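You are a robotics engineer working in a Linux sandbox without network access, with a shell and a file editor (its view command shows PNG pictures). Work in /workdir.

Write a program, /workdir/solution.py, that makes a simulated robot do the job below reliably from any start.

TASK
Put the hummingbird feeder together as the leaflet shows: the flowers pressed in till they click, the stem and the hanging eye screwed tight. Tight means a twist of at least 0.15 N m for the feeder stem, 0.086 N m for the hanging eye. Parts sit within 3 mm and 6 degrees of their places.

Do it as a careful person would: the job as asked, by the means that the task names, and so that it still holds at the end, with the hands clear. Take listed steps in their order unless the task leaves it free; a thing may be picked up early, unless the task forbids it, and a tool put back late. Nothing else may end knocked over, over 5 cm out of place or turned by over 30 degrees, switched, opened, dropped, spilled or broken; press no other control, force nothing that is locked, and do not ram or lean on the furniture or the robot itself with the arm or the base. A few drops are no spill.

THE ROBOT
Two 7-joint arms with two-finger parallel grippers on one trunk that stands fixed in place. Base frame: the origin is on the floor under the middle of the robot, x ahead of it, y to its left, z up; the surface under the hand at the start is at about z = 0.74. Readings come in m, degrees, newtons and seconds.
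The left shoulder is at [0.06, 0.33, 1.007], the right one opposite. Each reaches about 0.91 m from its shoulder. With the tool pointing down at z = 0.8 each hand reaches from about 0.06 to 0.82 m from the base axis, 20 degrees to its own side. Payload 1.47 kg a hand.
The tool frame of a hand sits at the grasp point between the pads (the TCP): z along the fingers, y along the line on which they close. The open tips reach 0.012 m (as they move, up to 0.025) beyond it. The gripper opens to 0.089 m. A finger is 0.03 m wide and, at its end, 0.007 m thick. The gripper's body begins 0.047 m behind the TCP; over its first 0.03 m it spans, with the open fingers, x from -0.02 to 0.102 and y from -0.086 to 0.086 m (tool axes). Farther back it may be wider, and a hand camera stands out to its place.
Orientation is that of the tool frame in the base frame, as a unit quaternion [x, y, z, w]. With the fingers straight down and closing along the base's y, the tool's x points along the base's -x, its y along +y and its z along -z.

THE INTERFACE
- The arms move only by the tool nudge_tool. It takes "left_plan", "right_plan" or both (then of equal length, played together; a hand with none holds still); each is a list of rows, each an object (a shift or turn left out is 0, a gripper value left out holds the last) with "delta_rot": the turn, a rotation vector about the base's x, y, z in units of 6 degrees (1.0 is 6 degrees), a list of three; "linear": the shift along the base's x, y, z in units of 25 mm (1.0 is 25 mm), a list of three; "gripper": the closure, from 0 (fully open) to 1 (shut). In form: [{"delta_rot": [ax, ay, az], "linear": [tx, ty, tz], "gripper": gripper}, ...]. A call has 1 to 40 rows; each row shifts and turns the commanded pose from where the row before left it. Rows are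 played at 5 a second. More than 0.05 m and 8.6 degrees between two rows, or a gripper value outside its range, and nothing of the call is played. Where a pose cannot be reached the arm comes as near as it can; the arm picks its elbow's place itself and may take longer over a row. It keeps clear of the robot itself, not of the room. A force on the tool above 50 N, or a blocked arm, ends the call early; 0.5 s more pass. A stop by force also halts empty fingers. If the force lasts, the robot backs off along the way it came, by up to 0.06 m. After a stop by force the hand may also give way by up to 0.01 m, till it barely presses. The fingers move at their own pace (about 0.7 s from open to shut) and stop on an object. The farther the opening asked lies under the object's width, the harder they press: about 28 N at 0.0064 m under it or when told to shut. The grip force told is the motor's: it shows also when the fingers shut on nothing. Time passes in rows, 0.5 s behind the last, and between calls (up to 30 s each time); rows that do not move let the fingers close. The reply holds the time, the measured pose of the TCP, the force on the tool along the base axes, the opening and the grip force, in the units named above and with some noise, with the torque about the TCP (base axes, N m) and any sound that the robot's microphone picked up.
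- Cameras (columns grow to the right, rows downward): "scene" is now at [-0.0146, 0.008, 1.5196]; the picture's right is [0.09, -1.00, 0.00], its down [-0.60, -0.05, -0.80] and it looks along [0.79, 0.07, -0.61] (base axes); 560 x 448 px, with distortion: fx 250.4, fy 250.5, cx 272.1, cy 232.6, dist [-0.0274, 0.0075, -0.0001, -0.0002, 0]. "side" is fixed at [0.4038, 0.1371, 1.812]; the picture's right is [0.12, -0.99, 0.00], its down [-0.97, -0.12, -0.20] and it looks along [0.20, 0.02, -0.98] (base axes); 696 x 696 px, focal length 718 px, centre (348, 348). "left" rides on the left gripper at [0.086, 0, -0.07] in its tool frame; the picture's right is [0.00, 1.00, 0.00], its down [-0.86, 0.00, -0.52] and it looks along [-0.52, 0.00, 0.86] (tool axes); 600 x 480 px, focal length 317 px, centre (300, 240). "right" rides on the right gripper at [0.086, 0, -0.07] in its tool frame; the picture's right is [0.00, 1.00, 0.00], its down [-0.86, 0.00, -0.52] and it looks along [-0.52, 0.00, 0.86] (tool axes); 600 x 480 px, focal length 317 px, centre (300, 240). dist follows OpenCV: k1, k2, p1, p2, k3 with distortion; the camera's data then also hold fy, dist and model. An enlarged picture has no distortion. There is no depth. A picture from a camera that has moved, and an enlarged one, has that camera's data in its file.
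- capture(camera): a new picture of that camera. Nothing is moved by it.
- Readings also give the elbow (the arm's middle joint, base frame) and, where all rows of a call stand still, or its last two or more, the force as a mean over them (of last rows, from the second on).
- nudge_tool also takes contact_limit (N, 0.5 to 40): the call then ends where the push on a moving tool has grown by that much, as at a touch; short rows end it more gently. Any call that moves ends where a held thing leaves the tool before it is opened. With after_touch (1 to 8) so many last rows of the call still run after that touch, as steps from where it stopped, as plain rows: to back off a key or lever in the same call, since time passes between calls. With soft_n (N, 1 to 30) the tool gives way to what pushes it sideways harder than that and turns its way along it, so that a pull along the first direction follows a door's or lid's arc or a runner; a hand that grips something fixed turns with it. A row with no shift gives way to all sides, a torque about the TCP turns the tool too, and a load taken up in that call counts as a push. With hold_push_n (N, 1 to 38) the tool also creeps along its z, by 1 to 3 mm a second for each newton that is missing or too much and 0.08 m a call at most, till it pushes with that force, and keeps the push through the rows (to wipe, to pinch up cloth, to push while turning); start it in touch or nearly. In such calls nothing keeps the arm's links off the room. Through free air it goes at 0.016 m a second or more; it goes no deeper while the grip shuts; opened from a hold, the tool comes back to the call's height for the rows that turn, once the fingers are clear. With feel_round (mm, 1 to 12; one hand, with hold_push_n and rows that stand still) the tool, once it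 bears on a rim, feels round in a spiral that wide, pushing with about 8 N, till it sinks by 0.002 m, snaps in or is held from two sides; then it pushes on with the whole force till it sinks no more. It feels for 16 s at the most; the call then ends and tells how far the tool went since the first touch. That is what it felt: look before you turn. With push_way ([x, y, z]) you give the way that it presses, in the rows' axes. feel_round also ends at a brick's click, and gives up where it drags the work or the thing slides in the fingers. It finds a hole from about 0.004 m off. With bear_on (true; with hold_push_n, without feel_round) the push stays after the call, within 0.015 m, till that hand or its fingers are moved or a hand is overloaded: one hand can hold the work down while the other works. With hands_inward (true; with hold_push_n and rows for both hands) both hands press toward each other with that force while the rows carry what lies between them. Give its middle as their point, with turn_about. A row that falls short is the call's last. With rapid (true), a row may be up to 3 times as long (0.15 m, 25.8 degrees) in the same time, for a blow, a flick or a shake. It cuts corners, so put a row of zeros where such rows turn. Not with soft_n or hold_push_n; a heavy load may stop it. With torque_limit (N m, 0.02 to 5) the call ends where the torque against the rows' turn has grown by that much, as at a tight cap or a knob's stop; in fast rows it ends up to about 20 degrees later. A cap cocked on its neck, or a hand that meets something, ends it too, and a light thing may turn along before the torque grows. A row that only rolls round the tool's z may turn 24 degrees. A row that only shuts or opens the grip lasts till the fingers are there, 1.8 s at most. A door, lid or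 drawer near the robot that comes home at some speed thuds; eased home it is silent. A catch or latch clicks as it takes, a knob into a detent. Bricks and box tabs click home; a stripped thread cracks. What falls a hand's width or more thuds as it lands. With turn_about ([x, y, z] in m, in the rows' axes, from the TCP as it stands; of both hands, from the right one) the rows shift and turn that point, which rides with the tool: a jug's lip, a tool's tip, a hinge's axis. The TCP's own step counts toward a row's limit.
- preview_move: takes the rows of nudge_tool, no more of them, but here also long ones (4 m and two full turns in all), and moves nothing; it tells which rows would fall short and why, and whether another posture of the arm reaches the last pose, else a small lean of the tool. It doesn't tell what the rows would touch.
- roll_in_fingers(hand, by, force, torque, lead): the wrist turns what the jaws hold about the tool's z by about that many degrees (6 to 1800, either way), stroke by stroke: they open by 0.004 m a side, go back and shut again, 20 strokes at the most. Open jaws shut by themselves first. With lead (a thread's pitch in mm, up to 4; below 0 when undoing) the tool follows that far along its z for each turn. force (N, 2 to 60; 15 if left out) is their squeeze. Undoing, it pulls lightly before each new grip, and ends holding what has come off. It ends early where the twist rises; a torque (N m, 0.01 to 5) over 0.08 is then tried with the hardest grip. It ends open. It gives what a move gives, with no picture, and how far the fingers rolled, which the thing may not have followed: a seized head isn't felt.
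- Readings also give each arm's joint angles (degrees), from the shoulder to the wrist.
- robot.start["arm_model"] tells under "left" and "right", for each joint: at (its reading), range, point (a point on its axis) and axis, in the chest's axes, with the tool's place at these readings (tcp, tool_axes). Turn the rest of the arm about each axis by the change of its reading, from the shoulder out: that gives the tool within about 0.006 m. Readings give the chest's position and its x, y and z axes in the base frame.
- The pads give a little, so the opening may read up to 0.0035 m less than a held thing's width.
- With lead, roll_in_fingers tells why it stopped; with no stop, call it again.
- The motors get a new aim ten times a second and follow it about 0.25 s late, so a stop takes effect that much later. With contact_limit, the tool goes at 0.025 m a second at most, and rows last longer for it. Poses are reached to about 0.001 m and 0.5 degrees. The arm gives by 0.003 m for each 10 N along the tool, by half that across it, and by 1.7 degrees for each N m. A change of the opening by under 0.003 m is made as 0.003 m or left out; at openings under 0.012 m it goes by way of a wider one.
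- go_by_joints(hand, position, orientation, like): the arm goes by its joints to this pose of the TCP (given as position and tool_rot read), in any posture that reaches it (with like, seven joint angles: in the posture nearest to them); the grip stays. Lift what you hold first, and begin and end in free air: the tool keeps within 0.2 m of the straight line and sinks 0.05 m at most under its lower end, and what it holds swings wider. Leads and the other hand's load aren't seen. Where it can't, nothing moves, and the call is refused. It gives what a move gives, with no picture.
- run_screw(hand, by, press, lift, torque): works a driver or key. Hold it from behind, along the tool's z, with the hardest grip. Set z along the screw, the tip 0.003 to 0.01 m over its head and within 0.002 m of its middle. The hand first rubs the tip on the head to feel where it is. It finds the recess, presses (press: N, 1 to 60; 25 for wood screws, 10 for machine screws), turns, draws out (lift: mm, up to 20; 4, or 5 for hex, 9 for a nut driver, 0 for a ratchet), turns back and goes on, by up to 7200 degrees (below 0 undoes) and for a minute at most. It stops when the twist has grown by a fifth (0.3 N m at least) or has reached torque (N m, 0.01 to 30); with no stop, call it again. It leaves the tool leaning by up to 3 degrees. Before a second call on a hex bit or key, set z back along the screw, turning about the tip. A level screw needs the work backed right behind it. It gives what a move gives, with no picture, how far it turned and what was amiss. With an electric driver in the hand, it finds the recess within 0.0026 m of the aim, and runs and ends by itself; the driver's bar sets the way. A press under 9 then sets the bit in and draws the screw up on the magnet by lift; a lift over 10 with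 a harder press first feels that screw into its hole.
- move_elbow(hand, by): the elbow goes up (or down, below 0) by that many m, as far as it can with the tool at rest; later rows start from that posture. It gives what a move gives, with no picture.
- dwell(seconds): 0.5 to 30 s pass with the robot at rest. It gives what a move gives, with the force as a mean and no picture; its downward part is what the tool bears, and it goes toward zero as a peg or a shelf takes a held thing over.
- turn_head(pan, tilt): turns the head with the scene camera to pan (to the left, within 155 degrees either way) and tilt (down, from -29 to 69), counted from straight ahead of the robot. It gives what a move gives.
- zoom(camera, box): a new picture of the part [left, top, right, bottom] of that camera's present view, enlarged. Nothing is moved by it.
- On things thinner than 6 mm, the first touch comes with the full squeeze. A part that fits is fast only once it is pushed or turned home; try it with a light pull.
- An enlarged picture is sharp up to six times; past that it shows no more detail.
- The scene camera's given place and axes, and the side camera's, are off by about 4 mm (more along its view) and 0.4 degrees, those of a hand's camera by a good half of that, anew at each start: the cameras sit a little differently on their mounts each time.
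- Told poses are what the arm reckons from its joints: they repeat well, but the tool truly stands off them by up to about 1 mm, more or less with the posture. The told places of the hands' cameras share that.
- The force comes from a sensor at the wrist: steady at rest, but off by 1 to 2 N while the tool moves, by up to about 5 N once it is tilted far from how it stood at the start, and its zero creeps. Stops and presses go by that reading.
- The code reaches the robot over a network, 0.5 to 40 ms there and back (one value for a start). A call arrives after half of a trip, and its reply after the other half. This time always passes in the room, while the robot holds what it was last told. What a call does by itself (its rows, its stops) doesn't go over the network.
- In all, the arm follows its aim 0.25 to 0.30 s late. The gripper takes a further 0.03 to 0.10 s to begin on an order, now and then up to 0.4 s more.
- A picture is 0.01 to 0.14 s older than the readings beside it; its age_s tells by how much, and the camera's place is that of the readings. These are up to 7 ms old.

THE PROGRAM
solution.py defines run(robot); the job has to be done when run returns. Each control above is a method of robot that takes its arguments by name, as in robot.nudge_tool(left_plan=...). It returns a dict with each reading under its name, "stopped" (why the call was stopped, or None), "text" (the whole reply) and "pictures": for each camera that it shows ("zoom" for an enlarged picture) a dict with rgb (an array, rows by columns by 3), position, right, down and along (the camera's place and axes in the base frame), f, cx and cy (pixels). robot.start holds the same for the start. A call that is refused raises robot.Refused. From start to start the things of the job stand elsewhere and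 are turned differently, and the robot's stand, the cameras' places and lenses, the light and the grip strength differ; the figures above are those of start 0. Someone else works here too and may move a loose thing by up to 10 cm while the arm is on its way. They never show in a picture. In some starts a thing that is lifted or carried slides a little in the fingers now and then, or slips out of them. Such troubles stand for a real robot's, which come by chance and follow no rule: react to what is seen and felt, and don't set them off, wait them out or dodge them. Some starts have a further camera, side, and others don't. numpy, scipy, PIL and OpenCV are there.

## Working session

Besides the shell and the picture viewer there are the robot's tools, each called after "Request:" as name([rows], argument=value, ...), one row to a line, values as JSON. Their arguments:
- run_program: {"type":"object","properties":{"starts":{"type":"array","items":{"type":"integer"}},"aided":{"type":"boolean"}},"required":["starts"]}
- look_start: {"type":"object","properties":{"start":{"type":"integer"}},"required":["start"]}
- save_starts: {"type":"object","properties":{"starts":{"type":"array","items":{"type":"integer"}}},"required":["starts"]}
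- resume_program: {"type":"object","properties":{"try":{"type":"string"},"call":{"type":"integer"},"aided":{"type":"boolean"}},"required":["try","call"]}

Start 0 reads:
t: 0.0
left_position: [0.4459, 0.1245, 1.033]
left_tool_rot: [0.0, 1.0, 0.0, 0.001]
left_contact_force: [0.0, 0.0, 0.0]
left_torque: [0.0, 0.0, 0.0]
left_finger_gap: 0.0888
left_grip_force: 0.1
left_joint angles: [40.8, -8.3, -12.0, 114.9, -1.8, 73.2, -150.5]
left_elbow: [0.073, 0.3329, 1.3039]
right_position: [0.5553, -0.2904, 0.9889]
right_tool_rot: [-0.001, 1.0, -0.002, -0.001]
right_contact_force: [0.0, 0.0, 0.0]
right_torque: [0.0, 0.0, 0.0]
right_finger_gap: 0.0888
right_grip_force: 0.1
right_joint angles: [111.2, -39.1, -86.8, 105.4, -39.9, 80.2, -146.7]
right_elbow: [0.1749, -0.4811, 1.236]
chest position: [-0.0, 0.0003, 1.0071]
chest axes: [[1.0, -0.0002, 0.0], [0.0002, 1.0, 0.0], [0.0, 0.0, 1.0]]
head pan, tilt: [5.2, 37.3]
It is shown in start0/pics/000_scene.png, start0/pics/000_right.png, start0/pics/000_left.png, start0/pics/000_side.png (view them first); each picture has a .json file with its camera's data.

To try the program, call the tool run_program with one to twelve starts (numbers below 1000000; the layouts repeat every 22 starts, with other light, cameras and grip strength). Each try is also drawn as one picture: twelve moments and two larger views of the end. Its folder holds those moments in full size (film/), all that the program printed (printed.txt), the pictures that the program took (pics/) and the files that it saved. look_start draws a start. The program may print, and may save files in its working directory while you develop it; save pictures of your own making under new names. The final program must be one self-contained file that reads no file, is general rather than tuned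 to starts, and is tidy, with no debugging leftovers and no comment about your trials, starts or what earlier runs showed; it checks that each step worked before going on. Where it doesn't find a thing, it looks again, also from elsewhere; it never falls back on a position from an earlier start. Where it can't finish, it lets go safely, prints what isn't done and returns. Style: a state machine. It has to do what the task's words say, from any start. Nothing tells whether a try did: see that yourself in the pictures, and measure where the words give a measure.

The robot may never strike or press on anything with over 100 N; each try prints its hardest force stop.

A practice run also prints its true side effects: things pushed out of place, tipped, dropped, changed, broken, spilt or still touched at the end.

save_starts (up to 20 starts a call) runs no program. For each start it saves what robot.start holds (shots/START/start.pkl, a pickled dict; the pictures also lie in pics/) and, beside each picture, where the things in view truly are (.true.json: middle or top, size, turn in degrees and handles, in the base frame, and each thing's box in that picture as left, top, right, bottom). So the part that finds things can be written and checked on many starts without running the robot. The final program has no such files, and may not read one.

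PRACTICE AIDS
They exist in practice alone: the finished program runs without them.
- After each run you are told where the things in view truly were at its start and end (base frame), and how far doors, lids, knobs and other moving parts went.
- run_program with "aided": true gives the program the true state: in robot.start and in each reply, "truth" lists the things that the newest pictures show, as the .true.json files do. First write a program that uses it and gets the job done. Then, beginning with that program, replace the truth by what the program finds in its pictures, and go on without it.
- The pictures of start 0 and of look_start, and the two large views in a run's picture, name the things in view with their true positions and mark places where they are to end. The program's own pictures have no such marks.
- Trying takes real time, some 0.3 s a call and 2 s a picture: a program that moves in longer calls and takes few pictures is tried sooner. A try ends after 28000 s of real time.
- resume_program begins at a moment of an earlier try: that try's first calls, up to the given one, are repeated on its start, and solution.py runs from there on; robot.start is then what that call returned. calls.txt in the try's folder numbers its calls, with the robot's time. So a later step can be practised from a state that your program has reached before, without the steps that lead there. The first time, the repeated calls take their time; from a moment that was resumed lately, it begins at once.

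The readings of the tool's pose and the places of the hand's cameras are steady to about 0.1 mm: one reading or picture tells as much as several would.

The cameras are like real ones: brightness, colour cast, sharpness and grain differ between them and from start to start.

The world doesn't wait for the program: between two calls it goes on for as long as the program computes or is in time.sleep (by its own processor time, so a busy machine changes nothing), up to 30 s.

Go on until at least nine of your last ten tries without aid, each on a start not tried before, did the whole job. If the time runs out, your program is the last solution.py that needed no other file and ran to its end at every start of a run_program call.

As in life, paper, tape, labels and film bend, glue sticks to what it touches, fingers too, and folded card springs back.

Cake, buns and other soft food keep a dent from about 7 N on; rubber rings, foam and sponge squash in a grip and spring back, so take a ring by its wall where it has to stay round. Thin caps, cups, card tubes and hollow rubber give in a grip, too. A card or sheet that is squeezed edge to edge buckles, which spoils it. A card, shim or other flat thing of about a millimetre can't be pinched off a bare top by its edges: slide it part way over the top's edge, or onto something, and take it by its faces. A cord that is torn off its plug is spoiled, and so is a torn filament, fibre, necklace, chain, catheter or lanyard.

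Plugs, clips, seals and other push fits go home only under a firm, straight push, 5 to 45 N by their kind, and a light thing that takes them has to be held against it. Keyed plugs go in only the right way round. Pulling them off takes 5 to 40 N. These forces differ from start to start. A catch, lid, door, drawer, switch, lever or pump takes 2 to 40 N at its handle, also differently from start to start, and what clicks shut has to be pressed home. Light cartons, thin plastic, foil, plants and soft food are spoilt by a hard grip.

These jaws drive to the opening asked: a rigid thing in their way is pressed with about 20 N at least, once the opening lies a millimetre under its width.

```bash
cd /workdir; ls -laR . | head -50; cat start0/pics/*.json; nproc; free -g; python3 -V
```

```text
.:
total 16
drwxr-xr-x  4 agent agent 4096 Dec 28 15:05 .
drwxr-xr-x 22 root  root  4096 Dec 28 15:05 ..
drwxr-xr-x  2 agent agent 4096 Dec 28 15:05 pics
drwxr-xr-x  3 agent agent 4096 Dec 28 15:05 start0

./pics:
total 8
drwxr-xr-x 2 agent agent 4096 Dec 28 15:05 .
drwxr-xr-x 4 agent agent 4096 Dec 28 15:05 ..

./start0:
total 12
drwxr-xr-x 3 agent agent 4096 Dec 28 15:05 .
drwxr-xr-x 4 agent agent 4096 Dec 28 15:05 ..
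drwxr-xr-x 2 agent agent 4096 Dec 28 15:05 pics

./start0/pics:
total 1724
drwxr-xr-x 2 agent agent   4096 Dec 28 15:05 .
drwxr-xr-x 3 agent agent   4096 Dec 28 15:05 ..
-rw-r--r-- 1 agent agent    195 Jan  1  1970 000_left.json
-rw-r--r-- 1 agent agent 388639 Jan  1  1970 000_left.png
-rw-r--r-- 1 agent agent    197 Jan  1  1970 000_right.json
-rw-r--r-- 1 agent agent 414122 Jan  1  1970 000_right.png
-rw-r--r-- 1 agent agent    278 Jan  1  1970 000_scene.json
-rw-r--r-- 1 agent agent 353246 Jan  1  1970 000_scene.png
-rw-r--r-- 1 agent agent    196 Jan  1  1970 000_side.json
-rw-r--r-- 1 agent agent 577499 Jan  1  1970 000_side.png
{"position": [0.3596, 0.1241, 1.1022], "right": [0.0002, 1.0, -0.001], "down": [0.8551, 0.0004, 0.5186], "along": [0.5186, -0.0009, -0.8551], "f": 317.4, "cx": 300.0, "cy": 240.0, "age_s": 0.028}{"position": [0.4699, -0.2907, 1.0591], "right": [-0.0014, 1.0, -0.0035], "down": [0.8563, 0.003, 0.5165], "along": [0.5165, -0.0022, -0.8563], "f": 317.4, "cx": 300.0, "cy": 240.0, "age_s": 0.027}{"position": [-0.0146, 0.008, 1.5196], "right": [0.0902, -0.9959, 0.0], "down": [-0.6032, -0.0546, -0.7957], "along": [0.7925, 0.0718, -0.6056], "f": 250.4, "cx": 272.1, "cy": 232.6, "fy": 250.5, "dist": [-0.0274, 0.0075, -0.0001, -0.0002, 0], "model": "radial", "age_s": 0.042}{"position": [0.4038, 0.1371, 1.812], "right": [0.1185, -0.993, 0.0], "down": [-0.9735, -0.1162, -0.1969], "along": [0.1955, 0.0233, -0.9804], "f": 717.8, "cx": 348.0, "cy": 348.0, "age_s": 0.041}2
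               total        used        free      shared  buff/cache   available
Mem:               3           0           3           0           0           3
Swap:              0           0           0
Python 3.13.15
```

View /workdir/start0/pics/000_scene.png

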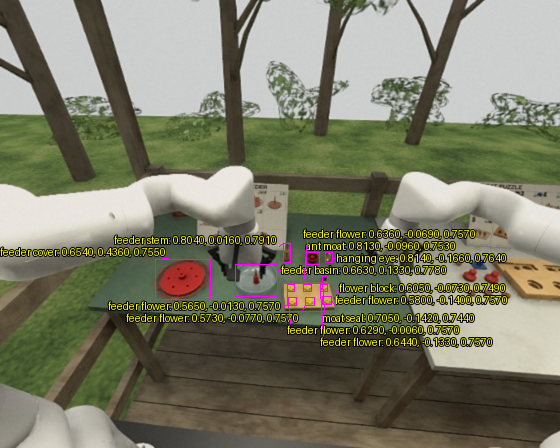

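View /workdir/start0/pics/000_right.png

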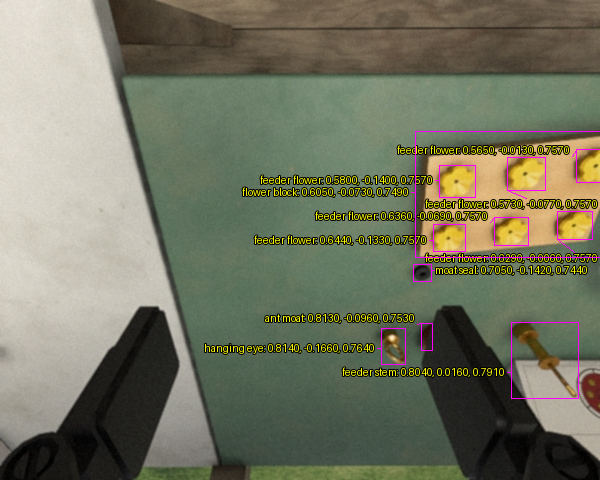

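View /workdir/start0/pics/000_left.png

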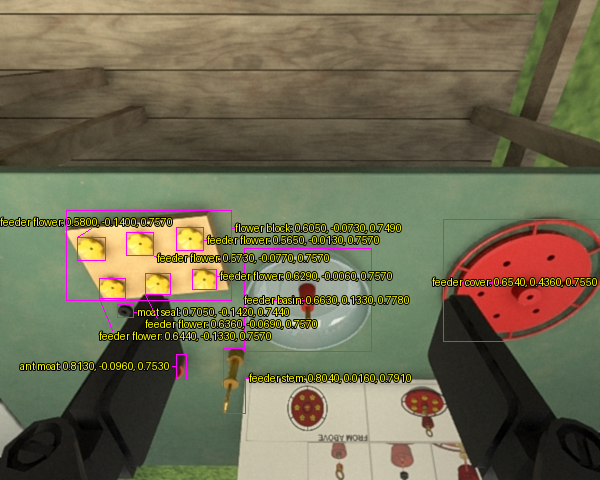

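View /workdir/start0/pics/000_side.png

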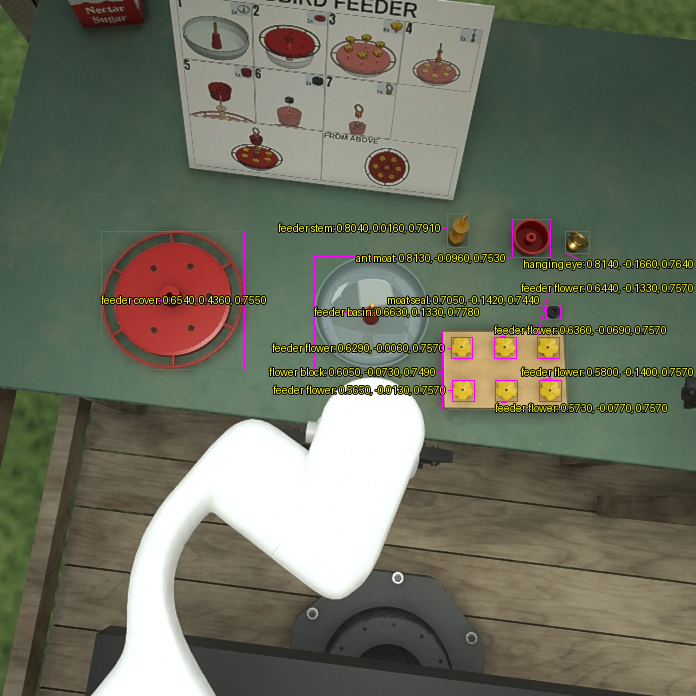

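Request:
save_starts(starts=[0,1,2,3,4,5,6,7,8,9,10,11])

```text
shots/0: start.pkl, pics/000_scene.true.json, pics/000_right.true.json, pics/000_left.true.json, pics/000_side.true.json
shots/1: start.pkl, pics/000_scene.true.json, pics/000_right.true.json, pics/000_left.true.json, pics/000_side.true.json
shots/2: start.pkl, pics/000_scene.true.json, pics/000_right.true.json, pics/000_left.true.json, pics/000_side.true.json
shots/3: start.pkl, pics/000_scene.true.json, pics/000_right.true.json, pics/000_left.true.json, pics/000_side.true.json
shots/4: start.pkl, pics/000_scene.true.json, pics/000_right.true.json, pics/000_left.true.json, pics/000_side.true.json
shots/5: start.pkl, pics/000_scene.true.json, pics/000_right.true.json, pics/000_left.true.json, pics/000_side.true.json
shots/6: start.pkl, pics/000_scene.true.json, pics/000_right.true.json, pics/000_left.true.json, pics/000_side.true.json
shots/7: start.pkl, pics/000_scene.true.json, pics/000_right.true.json, pics/000_left.true.json, pics/000_side.true.json
shots/8: start.pkl, pics/000_scene.true.json, pics/000_right.true.json, pics/000_left.true.json, pics/000_side.true.json
shots/9: start.pkl, pics/000_scene.true.json, pics/000_right.true.json, pics/000_left.true.json, pics/000_side.true.json
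shots/10: start.pkl, pics/000_scene.true.json, pics/000_right.true.json, pics/000_left.true.json, pics/000_side.true.json
shots/11: start.pkl, pics/000_scene.true.json, pics/000_right.true.json, pics/000_left.true.json, pics/000_side.true.json
```

```bash
cd /workdir; ls -R shots | head -40; cat shots/0/pics/000_side.true.json; pip list 2>/dev/null
```

```text
shots:
0
1
10
11
2
3
4
5
6
7
8
9

shots/0:
pics
start.pkl

shots/0/pics:
000_left.json
000_left.png
000_left.true.json
000_right.json
000_right.png
000_right.true.json
000_scene.json
000_scene.png
000_scene.true.json
000_side.json
000_side.png
000_side.true.json

shots/1:
pics
start.pkl

shots/1/pics:
000_left.json
000_left.png
000_left.true.json
{"time_s": 0.0, "things": [{"name": "feeder basin", "centre": [0.663, 0.133, 0.778], "size": [0.17, 0.17, 0.077], "yaw": -88.0, "tilt": 0, "foot_top_z": [0.74, 0.817], "box": [314, 256, 429, 369]}, {"name": "feeder cover", "centre": [0.654, 0.436, 0.755], "size": [0.219, 0.219, 0.03], "yaw": -80.0, "tilt": 0, "foot_top_z": [0.74, 0.77], "box": [101, 231, 244, 369]}, {"name": "ant moat", "centre": [0.813, -0.096, 0.753], "size": [0.056, 0.056, 0.026], "yaw": -86.0, "tilt": 0, "foot_top_z": [0.74, 0.766], "box": [512, 219, 550, 257]}, {"name": "moat seal", "centre": [0.705, -0.142, 0.744], "size": [0.02, 0.02, 0.008], "yaw": -108.0, "tilt": 0, "foot_top_z": [0.74, 0.748], "box": [546, 305, 560, 319]}, {"name": "feeder flower", "centre": [0.565, -0.013, 0.757], "size": [0.03, 0.03, 0.022], "yaw": -83.0, "tilt": 0, "foot_top_z": [0.746, 0.768], "box": [452, 380, 474, 401]}, {"name": "feeder flower", "centre": [0.573, -0.077, 0.757], "size": [0.03, 0.03, 0.022], "yaw": -83.0, "tilt": 0, "foot_top_z": [0.746, 0.768], "box": [495, 380, 517, 401]}, {"name": "feeder flower", "centre":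 [0.58, -0.14, 0.757], "size": [0.03, 0.03, 0.022], "yaw": -83.0, "tilt": 0, "foot_top_z": [0.746, 0.768], "box": [539, 380, 561, 401]}, {"name": "feeder flower", "centre": [0.629, -0.006, 0.757], "size": [0.03, 0.03, 0.022], "yaw": -83.0, "tilt": 0, "foot_top_z": [0.746, 0.768], "box": [451, 337, 472, 358]}, {"name": "feeder flower", "centre": [0.636, -0.069, 0.757], "size": [0.03, 0.03, 0.022], "yaw": -83.0, "tilt": 0, "foot_top_z": [0.746, 0.768], "box": [494, 337, 516, 358]}, {"name": "feeder flower", "centre": [0.644, -0.133, 0.757], "size": [0.03, 0.03, 0.022], "yaw": -83.0, "tilt": 0, "foot_top_z": [0.746, 0.768], "box": [537, 337, 559, 358]}, {"name": "feeder stem", "centre": [0.804, 0.016, 0.791], "size": [0.026, 0.026, 0.102], "yaw": -55.0, "tilt": 0, "foot_top_z": [0.74, 0.842], "box": [447, 213, 469, 247]}, {"name": "hanging eye", "centre": [0.814, -0.166, 0.764], "size": [0.036, 0.022, 0.049], "yaw": -123.0, "tilt": 0, "foot_top_z": [0.74, 0.789], "box": [565, 231, 589, 253]}, {"name": "flower block", "centre": [0.605, -0.073, 0.749], "size": [0.18, 0.115, 0.018], "yaw": -83.0, "tilt": 0, "foot_top_z": [0.74, 0.758], "box": [442, 331, 567, 409]}]}
```

Request:
save_starts(starts=[12,13,14,15,16,17,18,19,20,21])

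```text
shots/12: start.pkl, pics/000_scene.true.json, pics/000_right.true.json, pics/000_left.true.json, pics/000_side.true.json
shots/13: start.pkl, pics/000_scene.true.json, pics/000_right.true.json, pics/000_left.true.json, pics/000_side.true.json
shots/14: start.pkl, pics/000_scene.true.json, pics/000_right.true.json, pics/000_left.true.json, pics/000_side.true.json
shots/15: start.pkl, pics/000_scene.true.json, pics/000_right.true.json, pics/000_left.true.json, pics/000_side.true.json
shots/16: start.pkl, pics/000_scene.true.json, pics/000_right.true.json, pics/000_left.true.json, pics/000_side.true.json
shots/17: start.pkl, pics/000_scene.true.json, pics/000_right.true.json, pics/000_left.true.json, pics/000_side.true.json
shots/18: start.pkl, pics/000_scene.true.json, pics/000_right.true.json, pics/000_left.true.json, pics/000_side.true.json
shots/19: start.pkl, pics/000_scene.true.json, pics/000_right.true.json, pics/000_left.true.json, pics/000_side.true.json
shots/20: start.pkl, pics/000_scene.true.json, pics/000_right.true.json, pics/000_left.true.json, pics/000_side.true.json
shots/21: start.pkl, pics/000_scene.true.json, pics/000_right.true.json, pics/000_left.true.json, pics/000_side.true.json
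```

```bash
cd /workdir; ls; cat > show.py <<'E'
import json,glob,pickle,sys,numpy as np
for s in range(22):
    th={}
    import os
    if not os.path.exists(f'shots/{s}'): continue
    for f in glob.glob(f'shots/{s}/pics/*.true.json'):
        for t in json.load(open(f))['things']:
            th[(t['name'],tuple(t.get('centre',t.get('top',[]))))]=t
    st=pickle.load(open(f'shots/{s}/start.pkl','rb'))
    print('==',s,list(st['pictures']),st['left_position'],st['right_position'],st['head pan, tilt'],st['chest position'])
    nf=0
    for k in sorted(th):
        t=th[k]
        if t['name']=='feeder flower':
            nf+=1
            if nf>1: continue
        print('  ',t['name'],t.get('centre'),t['size'],t['yaw'],t['foot_top_z'],{a:b for a,b in t.items() if a not in('name','centre','size','yaw','foot_top_z','box','tilt')})
    print('   nflowers',nf)
E
python3 show.py; python3 -c "
import pickle;st=pickle.load(open('shots/0/start.pkl','rb'))
for k,v in st.items():
    if k!='pictures': print(k,':',v)
import cv2,scipy,numpy;print(cv2.__version__,scipy.__version__,numpy.__version__)
"
```

```text
pics
shots
start0
== 0 ['scene', 'right', 'left', 'side'] [0.4459, 0.1245, 1.033] [0.5553, -0.2904, 0.9889] [5.2, 37.3] [-0.0, 0.0003, 1.0071]
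   ant moat [0.813, -0.096, 0.753] [0.056, 0.056, 0.026] -86.0 [0.74, 0.766] {}
   feeder basin [0.663, 0.133, 0.778] [0.17, 0.17, 0.077] -88.0 [0.74, 0.817] {}
   feeder cover [0.654, 0.436, 0.755] [0.219, 0.219, 0.03] -80.0 [0.74, 0.77] {}
   feeder flower [0.565, -0.013, 0.757] [0.03, 0.03, 0.022] -83.0 [0.746, 0.768] {}
   feeder stem [0.804, 0.016, 0.791] [0.026, 0.026, 0.102] -55.0 [0.74, 0.842] {}
   flower block [0.605, -0.073, 0.749] [0.18, 0.115, 0.018] -83.0 [0.74, 0.758] {}
   hanging eye [0.814, -0.166, 0.764] [0.036, 0.022, 0.049] -123.0 [0.74, 0.789] {}
   moat seal [0.705, -0.142, 0.744] [0.02, 0.02, 0.008] -108.0 [0.74, 0.748] {}
   nflowers 6
== 1 ['scene', 'right', 'left', 'side'] [0.3605, 0.1524, 1.0887] [0.4245, -0.1839, 1.0387] [12.3, 47.3] [0.0002, -0.0001, 1.0071]
   ant moat [0.756, -0.095, 0.753] [0.056, 0.056, 0.026] -93.0 [0.74, 0.766] {}
   feeder basin [0.651, 0.167, 0.778] [0.17, 0.17, 0.077] -84.0 [0.74, 0.817] {}
   feeder cover [0.633, 0.433, 0.755] [0.219, 0.219, 0.03] -81.0 [0.74, 0.77] {}
   feeder flower [0.603, 0.018, 0.757] [0.03, 0.03, 0.022] -87.0 [0.746, 0.768] {}
   feeder stem [0.795, -0.016, 0.791] [0.026, 0.026, 0.102] -99.0 [0.74, 0.842] {}
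   flower block [0.638, -0.044, 0.749] [0.18, 0.115, 0.018] -87.0 [0.74, 0.758] {}
   hanging eye [0.856, -0.172, 0.764] [0.036, 0.022, 0.049] -86.0 [0.74, 0.789] {}
   moat seal [0.745, -0.177, 0.744] [0.02, 0.02, 0.008] -88.0 [0.74, 0.748] {}
   nflowers 6
== 2 ['scene', 'right', 'left', 'side'] [0.4423, 0.1382, 1.0455] [0.4817, -0.2723, 1.0106] [3.2, 45.9] [-0.0, -0.0, 1.007]
   ant moat [0.808, -0.087, 0.753] [0.056, 0.056, 0.026] -73.0 [0.74, 0.766] {}
   feeder basin [0.719, 0.16, 0.778] [0.17, 0.17, 0.077] -96.0 [0.74, 0.817] {}
   feeder cover [0.726, 0.426, 0.755] [0.219, 0.219, 0.03] -71.0 [0.74, 0.77] {}
   feeder flower [0.597, -0.061, 0.757] [0.03, 0.03, 0.022] -79.0 [0.746, 0.768] {}
   feeder stem [0.79, -0.015, 0.791] [0.026, 0.026, 0.102] -99.0 [0.74, 0.842] {}
   flower block [0.641, -0.118, 0.749] [0.18, 0.115, 0.018] -79.0 [0.74, 0.758] {}
   hanging eye [0.809, -0.216, 0.764] [0.036, 0.022, 0.049] -60.0 [0.74, 0.789] {}
   moat seal [0.755, -0.183, 0.744] [0.02, 0.02, 0.008] -94.0 [0.74, 0.748] {}
   nflowers 6
== 3 ['scene', 'right', 'left', 'side'] [0.4373, 0.1512, 1.0343] [0.4287, -0.1734, 1.0713] [9.6, 46.4] [0.0001, -0.0001, 1.0071]
   ant moat [0.782, -0.103, 0.753] [0.056, 0.056, 0.026] -119.0 [0.74, 0.766] {}
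   feeder basin [0.7, 0.166, 0.778] [0.17, 0.17, 0.077] -82.0 [0.74, 0.817] {}
   feeder cover [0.643, 0.418, 0.755] [0.219, 0.219, 0.03] -79.0 [0.74, 0.77] {}
   feeder flower [0.596, -0.108, 0.757] [0.03, 0.03, 0.022] -94.0 [0.746, 0.768] {}
   feeder stem [0.78, 0.005, 0.791] [0.026, 0.026, 0.102] -97.0 [0.74, 0.842] {}
   flower block [0.632, -0.046, 0.749] [0.18, 0.115, 0.018] -94.0 [0.74, 0.758] {}
   hanging eye [0.764, -0.238, 0.764] [0.036, 0.022, 0.049] -69.0 [0.74, 0.789] {}
   moat seal [0.762, -0.171, 0.744] [0.02, 0.02, 0.008] -114.0 [0.74, 0.748] {}
   nflowers 6
== 4 ['scene', 'right', 'left', 'side'] [0.4442, 0.1302, 0.9911] [0.4282, -0.1764, 1.0804] [15.9, 47.7] [-0.0, -0.0001, 1.0069]
   ant moat [0.758, -0.058, 0.753] [0.056, 0.056, 0.026] -73.0 [0.74, 0.766] {}
   feeder basin [0.7, 0.157, 0.778] [0.17, 0.17, 0.077] -88.0 [0.74, 0.817] {}
   feeder cover [0.669, 0.437, 0.755] [0.219, 0.219, 0.03] -75.0 [0.74, 0.77] {}
   feeder flower [0.592, -0.027, 0.757] [0.03, 0.03, 0.022] -89.0 [0.746, 0.768] {}
   feeder stem [0.77, 0.019, 0.791] [0.026, 0.026, 0.102] -61.0 [0.74, 0.842] {}
   flower block [0.626, -0.09, 0.749] [0.18, 0.115, 0.018] -89.0 [0.74, 0.758] {}
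   hanging eye [0.796, -0.15, 0.764] [0.036, 0.022, 0.049] -77.0 [0.74, 0.789] {}
   moat seal [0.739, -0.199, 0.744] [0.02, 0.02, 0.008] -98.0 [0.74, 0.748] {}
   nflowers 6
== 5 ['scene', 'right', 'left', 'side'] [0.4223, 0.1905, 1.0075] [0.4359, -0.1557, 1.0618] [13.9, 56.2] [-0.0001, 0.0, 1.0068]
   ant moat [0.819, -0.018, 0.753] [0.056, 0.056, 0.026] -59.0 [0.74, 0.766] {}
   feeder basin [0.721, 0.145, 0.778] [0.17, 0.17, 0.077] -97.0 [0.74, 0.817] {}
   feeder cover [0.663, 0.421, 0.755] [0.219, 0.219, 0.03] -123.0 [0.74, 0.77] {}
   feeder flower [0.587, -0.152, 0.757] [0.03, 0.03, 0.022] -99.0 [0.746, 0.768] {}
   feeder stem [0.883, 0.075, 0.791] [0.026, 0.026, 0.102] -103.0 [0.74, 0.842] {}
   flower block [0.628, -0.093, 0.749] [0.18, 0.115, 0.018] -99.0 [0.74, 0.758] {}
   hanging eye [0.715, -0.227, 0.764] [0.036, 0.022, 0.049] -121.0 [0.74, 0.789] {}
   moat seal [0.736, -0.105, 0.744] [0.02, 0.02, 0.008] -120.0 [0.74, 0.748] {}
   nflowers 6
== 6 ['scene', 'right', 'left', 'side'] [0.4262, 0.1795, 1.0659] [0.4215, -0.192, 1.0515] [9.6, 36.5] [0.0001, -0.0002, 1.0072]
   ant moat [0.767, -0.103, 0.753] [0.056, 0.056, 0.026] -90.0 [0.74, 0.766] {}
   feeder basin [0.665, 0.165, 0.778] [0.17, 0.17, 0.077] -84.0 [0.74, 0.817] {}
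   feeder cover [0.736, 0.403, 0.755] [0.219, 0.219, 0.03] -94.0 [0.74, 0.77] {}
   feeder flower [0.571, -0.111, 0.757] [0.03, 0.03, 0.022] -98.0 [0.746, 0.768] {}
   feeder stem [0.82, -0.004, 0.791] [0.026, 0.026, 0.102] -89.0 [0.74, 0.842] {}
   flower block [0.611, -0.052, 0.749] [0.18, 0.115, 0.018] -98.0 [0.74, 0.758] {}
   hanging eye [0.763, -0.238, 0.764] [0.036, 0.022, 0.049] -116.0 [0.74, 0.789] {}
   moat seal [0.655, -0.216, 0.744] [0.02, 0.02, 0.008] -97.0 [0.74, 0.748] {}
   nflowers 6
== 7 ['scene', 'right', 'left', 'side'] [0.4978, 0.204, 0.9929] [0.3959, -0.239, 1.0935] [1.9, 47.6] [0.0001, 0.0, 1.0071]
   ant moat [0.804, -0.074, 0.753] [0.056, 0.056, 0.026] -65.0 [0.74, 0.766] {}
   feeder basin [0.689, 0.142, 0.778] [0.17, 0.17, 0.077] -80.0 [0.74, 0.817] {}
   feeder cover [0.765, 0.401, 0.755] [0.219, 0.219, 0.03] -113.0 [0.74, 0.77] {}
   feeder flower [0.549, -0.15, 0.757] [0.03, 0.03, 0.022] -116.0 [0.746, 0.768] {}
   feeder stem [0.865, 0.067, 0.791] [0.026, 0.026, 0.102] -111.0 [0.74, 0.842] {}
   flower block [0.606, -0.107, 0.749] [0.18, 0.115, 0.018] -116.0 [0.74, 0.758] {}
   hanging eye [0.897, -0.142, 0.764] [0.036, 0.022, 0.049] -107.0 [0.74, 0.789] {}
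   moat seal [0.739, -0.148, 0.744] [0.02, 0.02, 0.008] -61.0 [0.74, 0.748] {}
   nflowers 6
== 8 ['scene', 'right', 'left', 'side'] [0.4298, 0.1719, 1.0382] [0.4251, -0.183, 1.0607] [9.1, 47.3] [-0.0, 0.0, 1.007]
   ant moat [0.758, -0.085, 0.753] [0.056, 0.056, 0.026] -124.0 [0.74, 0.766] {}
   feeder basin [0.662, 0.152, 0.778] [0.17, 0.17, 0.077] -102.0 [0.74, 0.817] {}
   feeder cover [0.685, 0.409, 0.755] [0.219, 0.219, 0.03] -104.0 [0.74, 0.77] {}
   feeder flower [0.584, -0.148, 0.757] [0.03, 0.03, 0.022] -99.0 [0.746, 0.768] {}
   feeder stem [0.82, 0.087, 0.791] [0.026, 0.026, 0.102] -112.0 [0.74, 0.842] {}
   flower block [0.626, -0.09, 0.749] [0.18, 0.115, 0.018] -99.0 [0.74, 0.758] {}
   hanging eye [0.833, -0.167, 0.764] [0.036, 0.022, 0.049] -57.0 [0.74, 0.789] {}
   moat seal [0.743, -0.176, 0.744] [0.02, 0.02, 0.008] -111.0 [0.74, 0.748] {}
   nflowers 6
== 9 ['scene', 'right', 'left', 'side'] [0.422, 0.1908, 1.018] [0.6209, -0.2422, 0.9861] [-7.3, 39.0] [0.0, 0.0001, 1.0071]
   ant moat [0.834, -0.111, 0.753] [0.056, 0.056, 0.026] -74.0 [0.74, 0.766] {}
   feeder basin [0.7, 0.149, 0.778] [0.17, 0.17, 0.077] -88.0 [0.74, 0.817] {}
   feeder cover [0.765, 0.385, 0.755] [0.219, 0.219, 0.03] -89.0 [0.74, 0.77] {}
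   feeder flower [0.571, -0.12, 0.757] [0.03, 0.03, 0.022] -112.0 [0.746, 0.768] {}
   feeder stem [0.792, 0.016, 0.791] [0.026, 0.026, 0.102] -65.0 [0.74, 0.842] {}
   flower block [0.624, -0.072, 0.749] [0.18, 0.115, 0.018] -112.0 [0.74, 0.758] {}
   hanging eye [0.783, -0.233, 0.764] [0.036, 0.022, 0.049] -107.0 [0.74, 0.789] {}
   moat seal [0.654, -0.222, 0.744] [0.02, 0.02, 0.008] -93.0 [0.74, 0.748] {}
   nflowers 6
== 10 ['scene', 'right', 'left', 'side'] [0.4435, 0.1329, 1.0328] [0.4153, -0.2045, 1.0652] [14.0, 48.1] [0.0001, 0.0001, 1.007]
   ant moat [0.816, -0.102, 0.753] [0.056, 0.056, 0.026] -91.0 [0.74, 0.766] {}
   feeder basin [0.713, 0.169, 0.778] [0.17, 0.17, 0.077] -90.0 [0.74, 0.817] {}
   feeder cover [0.705, 0.383, 0.755] [0.219, 0.219, 0.03] -90.0 [0.74, 0.77] {}
   feeder flower [0.564, -0.017, 0.757] [0.03, 0.03, 0.022] -64.0 [0.746, 0.768] {}
   feeder stem [0.806, 0.05, 0.791] [0.026, 0.026, 0.102] -65.0 [0.74, 0.842] {}
   flower block [0.621, -0.06, 0.749] [0.18, 0.115, 0.018] -64.0 [0.74, 0.758] {}
   hanging eye [0.796, -0.24, 0.764] [0.036, 0.022, 0.049] -96.0 [0.74, 0.789] {}
   moat seal [0.745, -0.139, 0.744] [0.02, 0.02, 0.008] -90.0 [0.74, 0.748] {}
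   nflowers 6
== 11 ['scene', 'right', 'left', 'side'] [0.4221, 0.1893, 1.0686] [0.4823, -0.2295, 1.0083] [14.6, 49.1] [0.0002, -0.0001, 1.0073]
   ant moat [0.766, -0.085, 0.753] [0.056, 0.056, 0.026] -92.0 [0.74, 0.766] {}
   feeder basin [0.68, 0.16, 0.778] [0.17, 0.17, 0.077] -69.0 [0.74, 0.817] {}
   feeder cover [0.704, 0.42, 0.755] [0.219, 0.219, 0.03] -105.0 [0.74, 0.77] {}
   feeder flower [0.557, -0.03, 0.757] [0.03, 0.03, 0.022] -74.0 [0.746, 0.768] {}
   feeder stem [0.832, 0.014, 0.791] [0.026, 0.026, 0.102] -62.0 [0.74, 0.842] {}
   flower block [0.605, -0.083, 0.749] [0.18, 0.115, 0.018] -74.0 [0.74, 0.758] {}
   hanging eye [0.834, -0.058, 0.764] [0.036, 0.022, 0.049] -72.0 [0.74, 0.789] {}
   moat seal [0.67, -0.221, 0.744] [0.02, 0.02, 0.008] -117.0 [0.74, 0.748] {}
   nflowers 6
== 12 ['scene', 'right', 'left', 'side'] [0.423, 0.1875, 1.0684] [0.4081, -0.2189, 1.0498] [13.2, 48.9] [-0.0002, -0.0, 1.0069]
   ant moat [0.777, -0.072, 0.753] [0.056, 0.056, 0.026] -98.0 [0.74, 0.766] {}
   feeder basin [0.668, 0.137, 0.778] [0.17, 0.17, 0.077] -77.0 [0.74, 0.817] {}
   feeder cover [0.673, 0.374, 0.755] [0.219, 0.219, 0.03] -88.0 [0.74, 0.77] {}
   feeder flower [0.547, -0.141, 0.757] [0.03, 0.03, 0.022] -98.0 [0.746, 0.768] {}
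   feeder stem [0.693, -0.011, 0.791] [0.026, 0.026, 0.102] -98.0 [0.74, 0.842] {}
   flower block [0.588, -0.082, 0.749] [0.18, 0.115, 0.018] -98.0 [0.74, 0.758] {}
   hanging eye [0.693, -0.086, 0.764] [0.036, 0.022, 0.049] -101.0 [0.74, 0.789] {}
   moat seal [0.722, -0.169, 0.744] [0.02, 0.02, 0.008] -117.0 [0.74, 0.748] {}
   nflowers 6
== 13 ['scene', 'right', 'left', 'side'] [0.3651, 0.1417, 1.0789] [0.461, -0.2299, 0.9871] [8.3, 49.1] [-0.0002, 0.0, 1.0071]
   ant moat [0.757, -0.037, 0.753] [0.056, 0.056, 0.026] -75.0 [0.74, 0.766] {}
   feeder basin [0.66, 0.169, 0.778] [0.17, 0.17, 0.077] -90.0 [0.74, 0.817] {}
   feeder cover [0.667, 0.421, 0.755] [0.219, 0.219, 0.03] -95.0 [0.74, 0.77] {}
   feeder flower [0.57, -0.143, 0.757] [0.03, 0.03, 0.022] -109.0 [0.746, 0.768] {}
   feeder stem [0.746, 0.048, 0.791] [0.026, 0.026, 0.102] -101.0 [0.74, 0.842] {}
   flower block [0.621, -0.093, 0.749] [0.18, 0.115, 0.018] -109.0 [0.74, 0.758] {}
   hanging eye [0.827, -0.23, 0.764] [0.036, 0.022, 0.049] -63.0 [0.74, 0.789] {}
   moat seal [0.747, -0.149, 0.744] [0.02, 0.02, 0.008] -89.0 [0.74, 0.748] {}
   nflowers 6
== 14 ['scene', 'right', 'left', 'side'] [0.4411, 0.1397, 1.002] [0.4598, -0.2032, 1.0001] [9.3, 46.5] [-0.0001, 0.0001, 1.007]
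   ant moat [0.802, -0.086, 0.753] [0.056, 0.056, 0.026] -85.0 [0.74, 0.766] {}
   feeder basin [0.646, 0.142, 0.778] [0.17, 0.17, 0.077] -73.0 [0.74, 0.817] {}
   feeder cover [0.659, 0.409, 0.755] [0.219, 0.219, 0.03] -103.0 [0.74, 0.77] {}
   feeder flower [0.573, -0.167, 0.757] [0.03, 0.03, 0.022] -107.0 [0.746, 0.768] {}
   feeder stem [0.802, -0.002, 0.791] [0.026, 0.026, 0.102] -59.0 [0.74, 0.842] {}
   flower block [0.621, -0.114, 0.749] [0.18, 0.115, 0.018] -107.0 [0.74, 0.758] {}
   hanging eye [0.817, -0.183, 0.764] [0.036, 0.022, 0.049] -74.0 [0.74, 0.789] {}
   moat seal [0.751, -0.205, 0.744] [0.02, 0.02, 0.008] -126.0 [0.74, 0.748] {}
   nflowers 6
== 15 ['scene', 'right', 'left', 'side'] [0.3625, 0.1486, 1.0864] [0.3928, -0.2458, 1.0508] [19.2, 52.2] [-0.0, -0.0001, 1.0071]
   ant moat [0.747, -0.015, 0.753] [0.056, 0.056, 0.026] -114.0 [0.74, 0.766] {}
   feeder basin [0.666, 0.157, 0.778] [0.17, 0.17, 0.077] -113.0 [0.74, 0.817] {}
   feeder cover [0.707, 0.444, 0.755] [0.219, 0.219, 0.03] -110.0 [0.74, 0.77] {}
   feeder flower [0.566, -0.05, 0.757] [0.03, 0.03, 0.022] -89.0 [0.746, 0.768] {}
   feeder stem [0.827, 0.114, 0.791] [0.026, 0.026, 0.102] -102.0 [0.74, 0.842] {}
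   flower block [0.599, -0.114, 0.749] [0.18, 0.115, 0.018] -89.0 [0.74, 0.758] {}
   hanging eye [0.831, -0.153, 0.764] [0.036, 0.022, 0.049] -67.0 [0.74, 0.789] {}
   moat seal [0.729, -0.177, 0.744] [0.02, 0.02, 0.008] -61.0 [0.74, 0.748] {}
   nflowers 6
== 16 ['scene', 'right', 'left', 'side'] [0.4404, 0.1433, 1.0207] [0.5021, -0.2165, 0.9853] [6.6, 38.2] [0.0, -0.0001, 1.007]
   ant moat [0.771, -0.033, 0.753] [0.056, 0.056, 0.026] -78.0 [0.74, 0.766] {}
   feeder basin [0.708, 0.124, 0.778] [0.17, 0.17, 0.077] -89.0 [0.74, 0.817] {}
   feeder cover [0.662, 0.429, 0.755] [0.219, 0.219, 0.03] -107.0 [0.74, 0.77] {}
   feeder flower [0.548, -0.163, 0.757] [0.03, 0.03, 0.022] -94.0 [0.746, 0.768] {}
   feeder stem [0.681, -0.011, 0.791] [0.026, 0.026, 0.102] -94.0 [0.74, 0.842] {}
   flower block [0.585, -0.101, 0.749] [0.18, 0.115, 0.018] -94.0 [0.74, 0.758] {}
   hanging eye [0.74, -0.222, 0.764] [0.036, 0.022, 0.049] -116.0 [0.74, 0.789] {}
   moat seal [0.868, -0.073, 0.744] [0.02, 0.02, 0.008] -120.0 [0.74, 0.748] {}
   nflowers 6
== 17 ['scene', 'right', 'left', 'side'] [0.438, 0.1496, 1.071] [0.3869, -0.2545, 1.0593] [16.0, 49.0] [-0.0001, -0.0001, 1.0071]
   ant moat [0.78, -0.083, 0.753] [0.056, 0.056, 0.026] -81.0 [0.74, 0.766] {}
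   feeder basin [0.658, 0.14, 0.778] [0.17, 0.17, 0.077] -73.0 [0.74, 0.817] {}
   feeder cover [0.676, 0.435, 0.755] [0.219, 0.219, 0.03] -99.0 [0.74, 0.77] {}
   feeder flower [0.566, -0.066, 0.757] [0.03, 0.03, 0.022] -77.0 [0.746, 0.768] {}
   feeder stem [0.858, 0.065, 0.791] [0.026, 0.026, 0.102] -74.0 [0.74, 0.842] {}
   flower block [0.611, -0.121, 0.749] [0.18, 0.115, 0.018] -77.0 [0.74, 0.758] {}
   hanging eye [0.878, -0.139, 0.764] [0.036, 0.022, 0.049] -114.0 [0.74, 0.789] {}
   moat seal [0.731, -0.183, 0.744] [0.02, 0.02, 0.008] -103.0 [0.74, 0.748] {}
   nflowers 6
== 18 ['scene', 'right', 'left', 'side'] [0.3707, 0.1256, 1.0766] [0.4449, -0.2389, 1.0125] [14.5, 47.8] [0.0, -0.0001, 1.007]
   ant moat [0.804, -0.052, 0.753] [0.056, 0.056, 0.026] -104.0 [0.74, 0.766] {}
   feeder basin [0.725, 0.15, 0.778] [0.17, 0.17, 0.077] -92.0 [0.74, 0.817] {}
   feeder cover [0.691, 0.419, 0.755] [0.219, 0.219, 0.03] -60.0 [0.74, 0.77] {}
   feeder flower [0.547, -0.14, 0.757] [0.03, 0.03, 0.022] -119.0 [0.746, 0.768] {}
   feeder stem [0.805, 0.015, 0.791] [0.026, 0.026, 0.102] -91.0 [0.74, 0.842] {}
   flower block [0.606, -0.099, 0.749] [0.18, 0.115, 0.018] -119.0 [0.74, 0.758] {}
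   hanging eye [0.785, -0.245, 0.764] [0.036, 0.022, 0.049] -93.0 [0.74, 0.789] {}
   moat seal [0.734, -0.172, 0.744] [0.02, 0.02, 0.008] -113.0 [0.74, 0.748] {}
   nflowers 6
== 19 ['scene', 'right', 'left', 'side'] [0.3639, 0.1446, 1.0935] [0.4209, -0.1931, 1.0178] [5.3, 47.1] [0.0, 0.0001, 1.0069]
   ant moat [0.833, -0.037, 0.753] [0.056, 0.056, 0.026] -88.0 [0.74, 0.766] {}
   feeder basin [0.705, 0.137, 0.778] [0.17, 0.17, 0.077] -98.0 [0.74, 0.817] {}
   feeder cover [0.647, 0.376, 0.755] [0.219, 0.219, 0.03] -87.0 [0.74, 0.77] {}
   feeder flower [0.543, -0.031, 0.757] [0.03, 0.03, 0.022] -84.0 [0.746, 0.768] {}
   feeder stem [0.714, -0.064, 0.791] [0.026, 0.026, 0.102] -125.0 [0.74, 0.842] {}
   flower block [0.581, -0.091, 0.749] [0.18, 0.115, 0.018] -84.0 [0.74, 0.758] {}
   hanging eye [0.683, -0.235, 0.764] [0.036, 0.022, 0.049] -60.0 [0.74, 0.789] {}
   moat seal [0.858, -0.173, 0.744] [0.02, 0.02, 0.008] -125.0 [0.74, 0.748] {}
   nflowers 6
== 20 ['scene', 'right', 'left', 'side'] [0.4294, 0.172, 1.0024] [0.4211, -0.1934, 1.0857] [15.6, 49.0] [-0.0, 0.0002, 1.0067]
   ant moat [0.81, -0.122, 0.753] [0.056, 0.056, 0.026] -51.0 [0.74, 0.766] {}
   feeder basin [0.716, 0.143, 0.778] [0.17, 0.17, 0.077] -100.0 [0.74, 0.817] {}
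   feeder cover [0.683, 0.418, 0.755] [0.219, 0.219, 0.03] -110.0 [0.74, 0.77] {}
   feeder flower [0.545, -0.021, 0.757] [0.03, 0.03, 0.022] -89.0 [0.746, 0.768] {}
   feeder stem [0.858, 0.014, 0.791] [0.026, 0.026, 0.102] -91.0 [0.74, 0.842] {}
   flower block [0.578, -0.085, 0.749] [0.18, 0.115, 0.018] -89.0 [0.74, 0.758] {}
   hanging eye [0.678, -0.102, 0.764] [0.036, 0.022, 0.049] -128.0 [0.74, 0.789] {}
   moat seal [0.742, -0.148, 0.744] [0.02, 0.02, 0.008] -80.0 [0.74, 0.748] {}
   nflowers 6
== 21 ['scene', 'right', 'left', 'side'] [0.4391, 0.1451, 1.0331] [0.4288, -0.1738, 1.0357] [11.9, 47.4] [-0.0001, 0.0, 1.0071]
   ant moat [0.732, -0.049, 0.753] [0.056, 0.056, 0.026] -77.0 [0.74, 0.766] {}
   feeder basin [0.708, 0.176, 0.778] [0.17, 0.17, 0.077] -93.0 [0.74, 0.817] {}
   feeder cover [0.665, 0.406, 0.755] [0.219, 0.219, 0.03] -93.0 [0.74, 0.77] {}
   feeder flower [0.56, -0.014, 0.757] [0.03, 0.03, 0.022] -85.0 [0.746, 0.768] {}
   feeder stem [0.815, 0.005, 0.791] [0.026, 0.026, 0.102] -70.0 [0.74, 0.842] {}
   flower block [0.598, -0.075, 0.749] [0.18, 0.115, 0.018] -85.0 [0.74, 0.758] {}
   hanging eye [0.797, -0.216, 0.764] [0.036, 0.022, 0.049] -89.0 [0.74, 0.789] {}
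   moat seal [0.648, -0.206, 0.744] [0.02, 0.02, 0.008] -57.0 [0.74, 0.748] {}
   nflowers 6
stopped : None
text : t: 0.0
left_position: [0.4459, 0.1245, 1.033]
left_tool_rot: [0.0, 1.0, 0.0, 0.001]
left_contact_force: [0.0, 0.0, 0.0]
left_torque: [0.0, 0.0, 0.0]
left_finger_gap: 0.0888
left_grip_force: 0.1
left_joint angles: [40.8, -8.3, -12.0, 114.9, -1.8, 73.2, -150.5]
left_elbow: [0.073, 0.3329, 1.3039]
right_position: [0.5553, -0.2904, 0.9889]
right_tool_rot: [-0.001, 1.0, -0.002, -0.001]
right_contact_force: [0.0, 0.0, 0.0]
right_torque: [0.0, 0.0, 0.0]
right_finger_gap: 0.0888
right_grip_force: 0.1
right_joint angles: [111.2, -39.1, -86.8, 105.4, -39.9, 80.2, -146.7]
right_elbow: [0.1749, -0.4811, 1.236]
chest position: [-0.0, 0.0003, 1.0071]
chest axes: [[1.0, -0.0002, 0.0], [0.0002, 1.0, 0.0], [0.0, 0.0, 1.0]]
head pan, tilt: [5.2, 37.3]
t : 0.0
left_position : [0.4459, 0.1245, 1.033]
left_tool_rot : [0.0, 1.0, 0.0, 0.001]
left_contact_force : [0.0, 0.0, 0.0]
left_torque : [0.0, 0.0, 0.0]
left_finger_gap : 0.0888
left_grip_force : 0.1
left_joint angles : [40.8, -8.3, -12.0, 114.9, -1.8, 73.2, -150.5]
left_elbow : [0.073, 0.3329, 1.3039]
right_position : [0.5553, -0.2904, 0.9889]
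right_tool_rot : [-0.001, 1.0, -0.002, -0.001]
right_contact_force : [0.0, 0.0, 0.0]
right_torque : [0.0, 0.0, 0.0]
right_finger_gap : 0.0888
right_grip_force : 0.1
right_joint angles : [111.2, -39.1, -86.8, 105.4, -39.9, 80.2, -146.7]
right_elbow : [0.1749, -0.4811, 1.236]
chest position : [-0.0, 0.0003, 1.0071]
chest axes : [[1.0, -0.0002, 0.0], [0.0002, 1.0, 0.0], [0.0, 0.0, 1.0]]
head pan, tilt : [5.2, 37.3]
arm_model : {'left': {'at': [40.85, -8.34, -11.96, 114.93, -1.8, 73.18, -150.48], 'range': [[-175.0, 175.0], [-116.0, 118.0], [-175.0, 175.0], [-3.0, 181.0], [-175.0, 175.0], [-95.0, 178.0], [-175.0, 175.0]], 'point': [[0.06, 0.33, 0.0], [0.06, 0.33, 0.0], [0.0279, 0.3578, 0.2899], [0.0734, 0.3328, 0.2974], [0.3794, 0.1623, 0.2727], [0.3794, 0.1623, 0.2727], [0.4456, 0.1247, 0.1758]], 'axis': [[0.0, 0.0, -1.0], [0.654, 0.7565, 0.0], [0.1097, -0.0948, -0.9894], [0.4847, 0.8741, -0.03], [-0.8331, 0.4719, 0.2884], [0.4929, 0.8701, 0.0], [-0.0009, 0.0005, 1.0]], 'slides': [False, False, False, False, False, False, False], 'tcp': [0.4458, 0.1247, 0.026], 'tool_axes': [[-1.0, 0.0001, -0.0009], [0.0001, 1.0, -0.0005], [0.0009, -0.0005, -1.0]]}, 'right': {'at': [111.16, -39.12, -86.84, 105.4, -39.87, 80.23, -146.68], 'range': [[-175.0, 175.0], [-116.0, 118.0], [-175.0, 175.0], [-3.0, 181.0], [-175.0, 175.0], [-95.0, 178.0], [-175.0, 175.0]], 'point': [[0.06, -0.33, 0.0], [0.06, -0.33, 0.0], [0.1267, -0.5024, 0.2273], [0.1748, -0.4814, 0.2291], [0.4923, -0.3314, 0.2288], [0.4923, -0.3314, 0.2288], [0.5556, -0.2899, 0.1316]], 'axis': [[0.0, 0.0, 1.0], [-0.9326, -0.3609, 0.0], [0.2277, -0.5885, 0.7758], [-0.331, 0.7025, 0.63], [0.8224, 0.5422, -0.1724], [-0.5507, 0.8347, -0.0019], [-0.0013, -0.0031, -1.0]], 'slides': [False, False, False, False, False, False, False], 'tcp':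 [0.5555, -0.2904, -0.0182], 'tool_axes': [[-1.0, -0.0016, 0.0013], [-0.0016, 1.0, -0.0031], [-0.0013, -0.0031, -1.0]]}}
4.12.0 1.16.1 2.3.5
```

```bash
cd /workdir; cat > mont.py <<'E'
import sys,cv2,numpy as np
def mont(files,out,cols=3,scale=1.0,crop=None):
    ims=[]
    for f in files:
        im=cv2.imread(f) if isinstance(f,str) else f
        if crop: im=im[crop[1]:crop[3],crop[0]:crop[2]]
        ims.append(cv2.resize(im,None,fx=scale,fy=scale,interpolation=cv2.INTER_AREA if scale<1 else cv2.INTER_CUBIC))
    h=max(i.shape[0] for i in ims);w=max(i.shape[1] for i in ims)
    rows=(len(ims)+cols-1)//cols
    M=np.zeros((rows*h,cols*w,3),np.uint8)
    for k,i in enumerate(ims):
        M[k//cols*h:k//cols*h+i.shape[0],k%cols*w:k%cols*w+i.shape[1]]=i
    cv2.imwrite(out,M)
if __name__=='__main__':
    mont(sys.argv[4:],sys.argv[1],int(sys.argv[2]),float(sys.argv[3]))
E
mkdir -p v; python3 mont.py v/a.png 4 0.55 shots/{1,2,3,4,5,6,7,8,9,10,11,12}/pics/000_side.png;python3 mont.py v/b.png 4 0.7 shots/{1,2,3,4,5,6,7,8,9,10,11,12}/pics/000_scene.png
```

```text
(no output)
```

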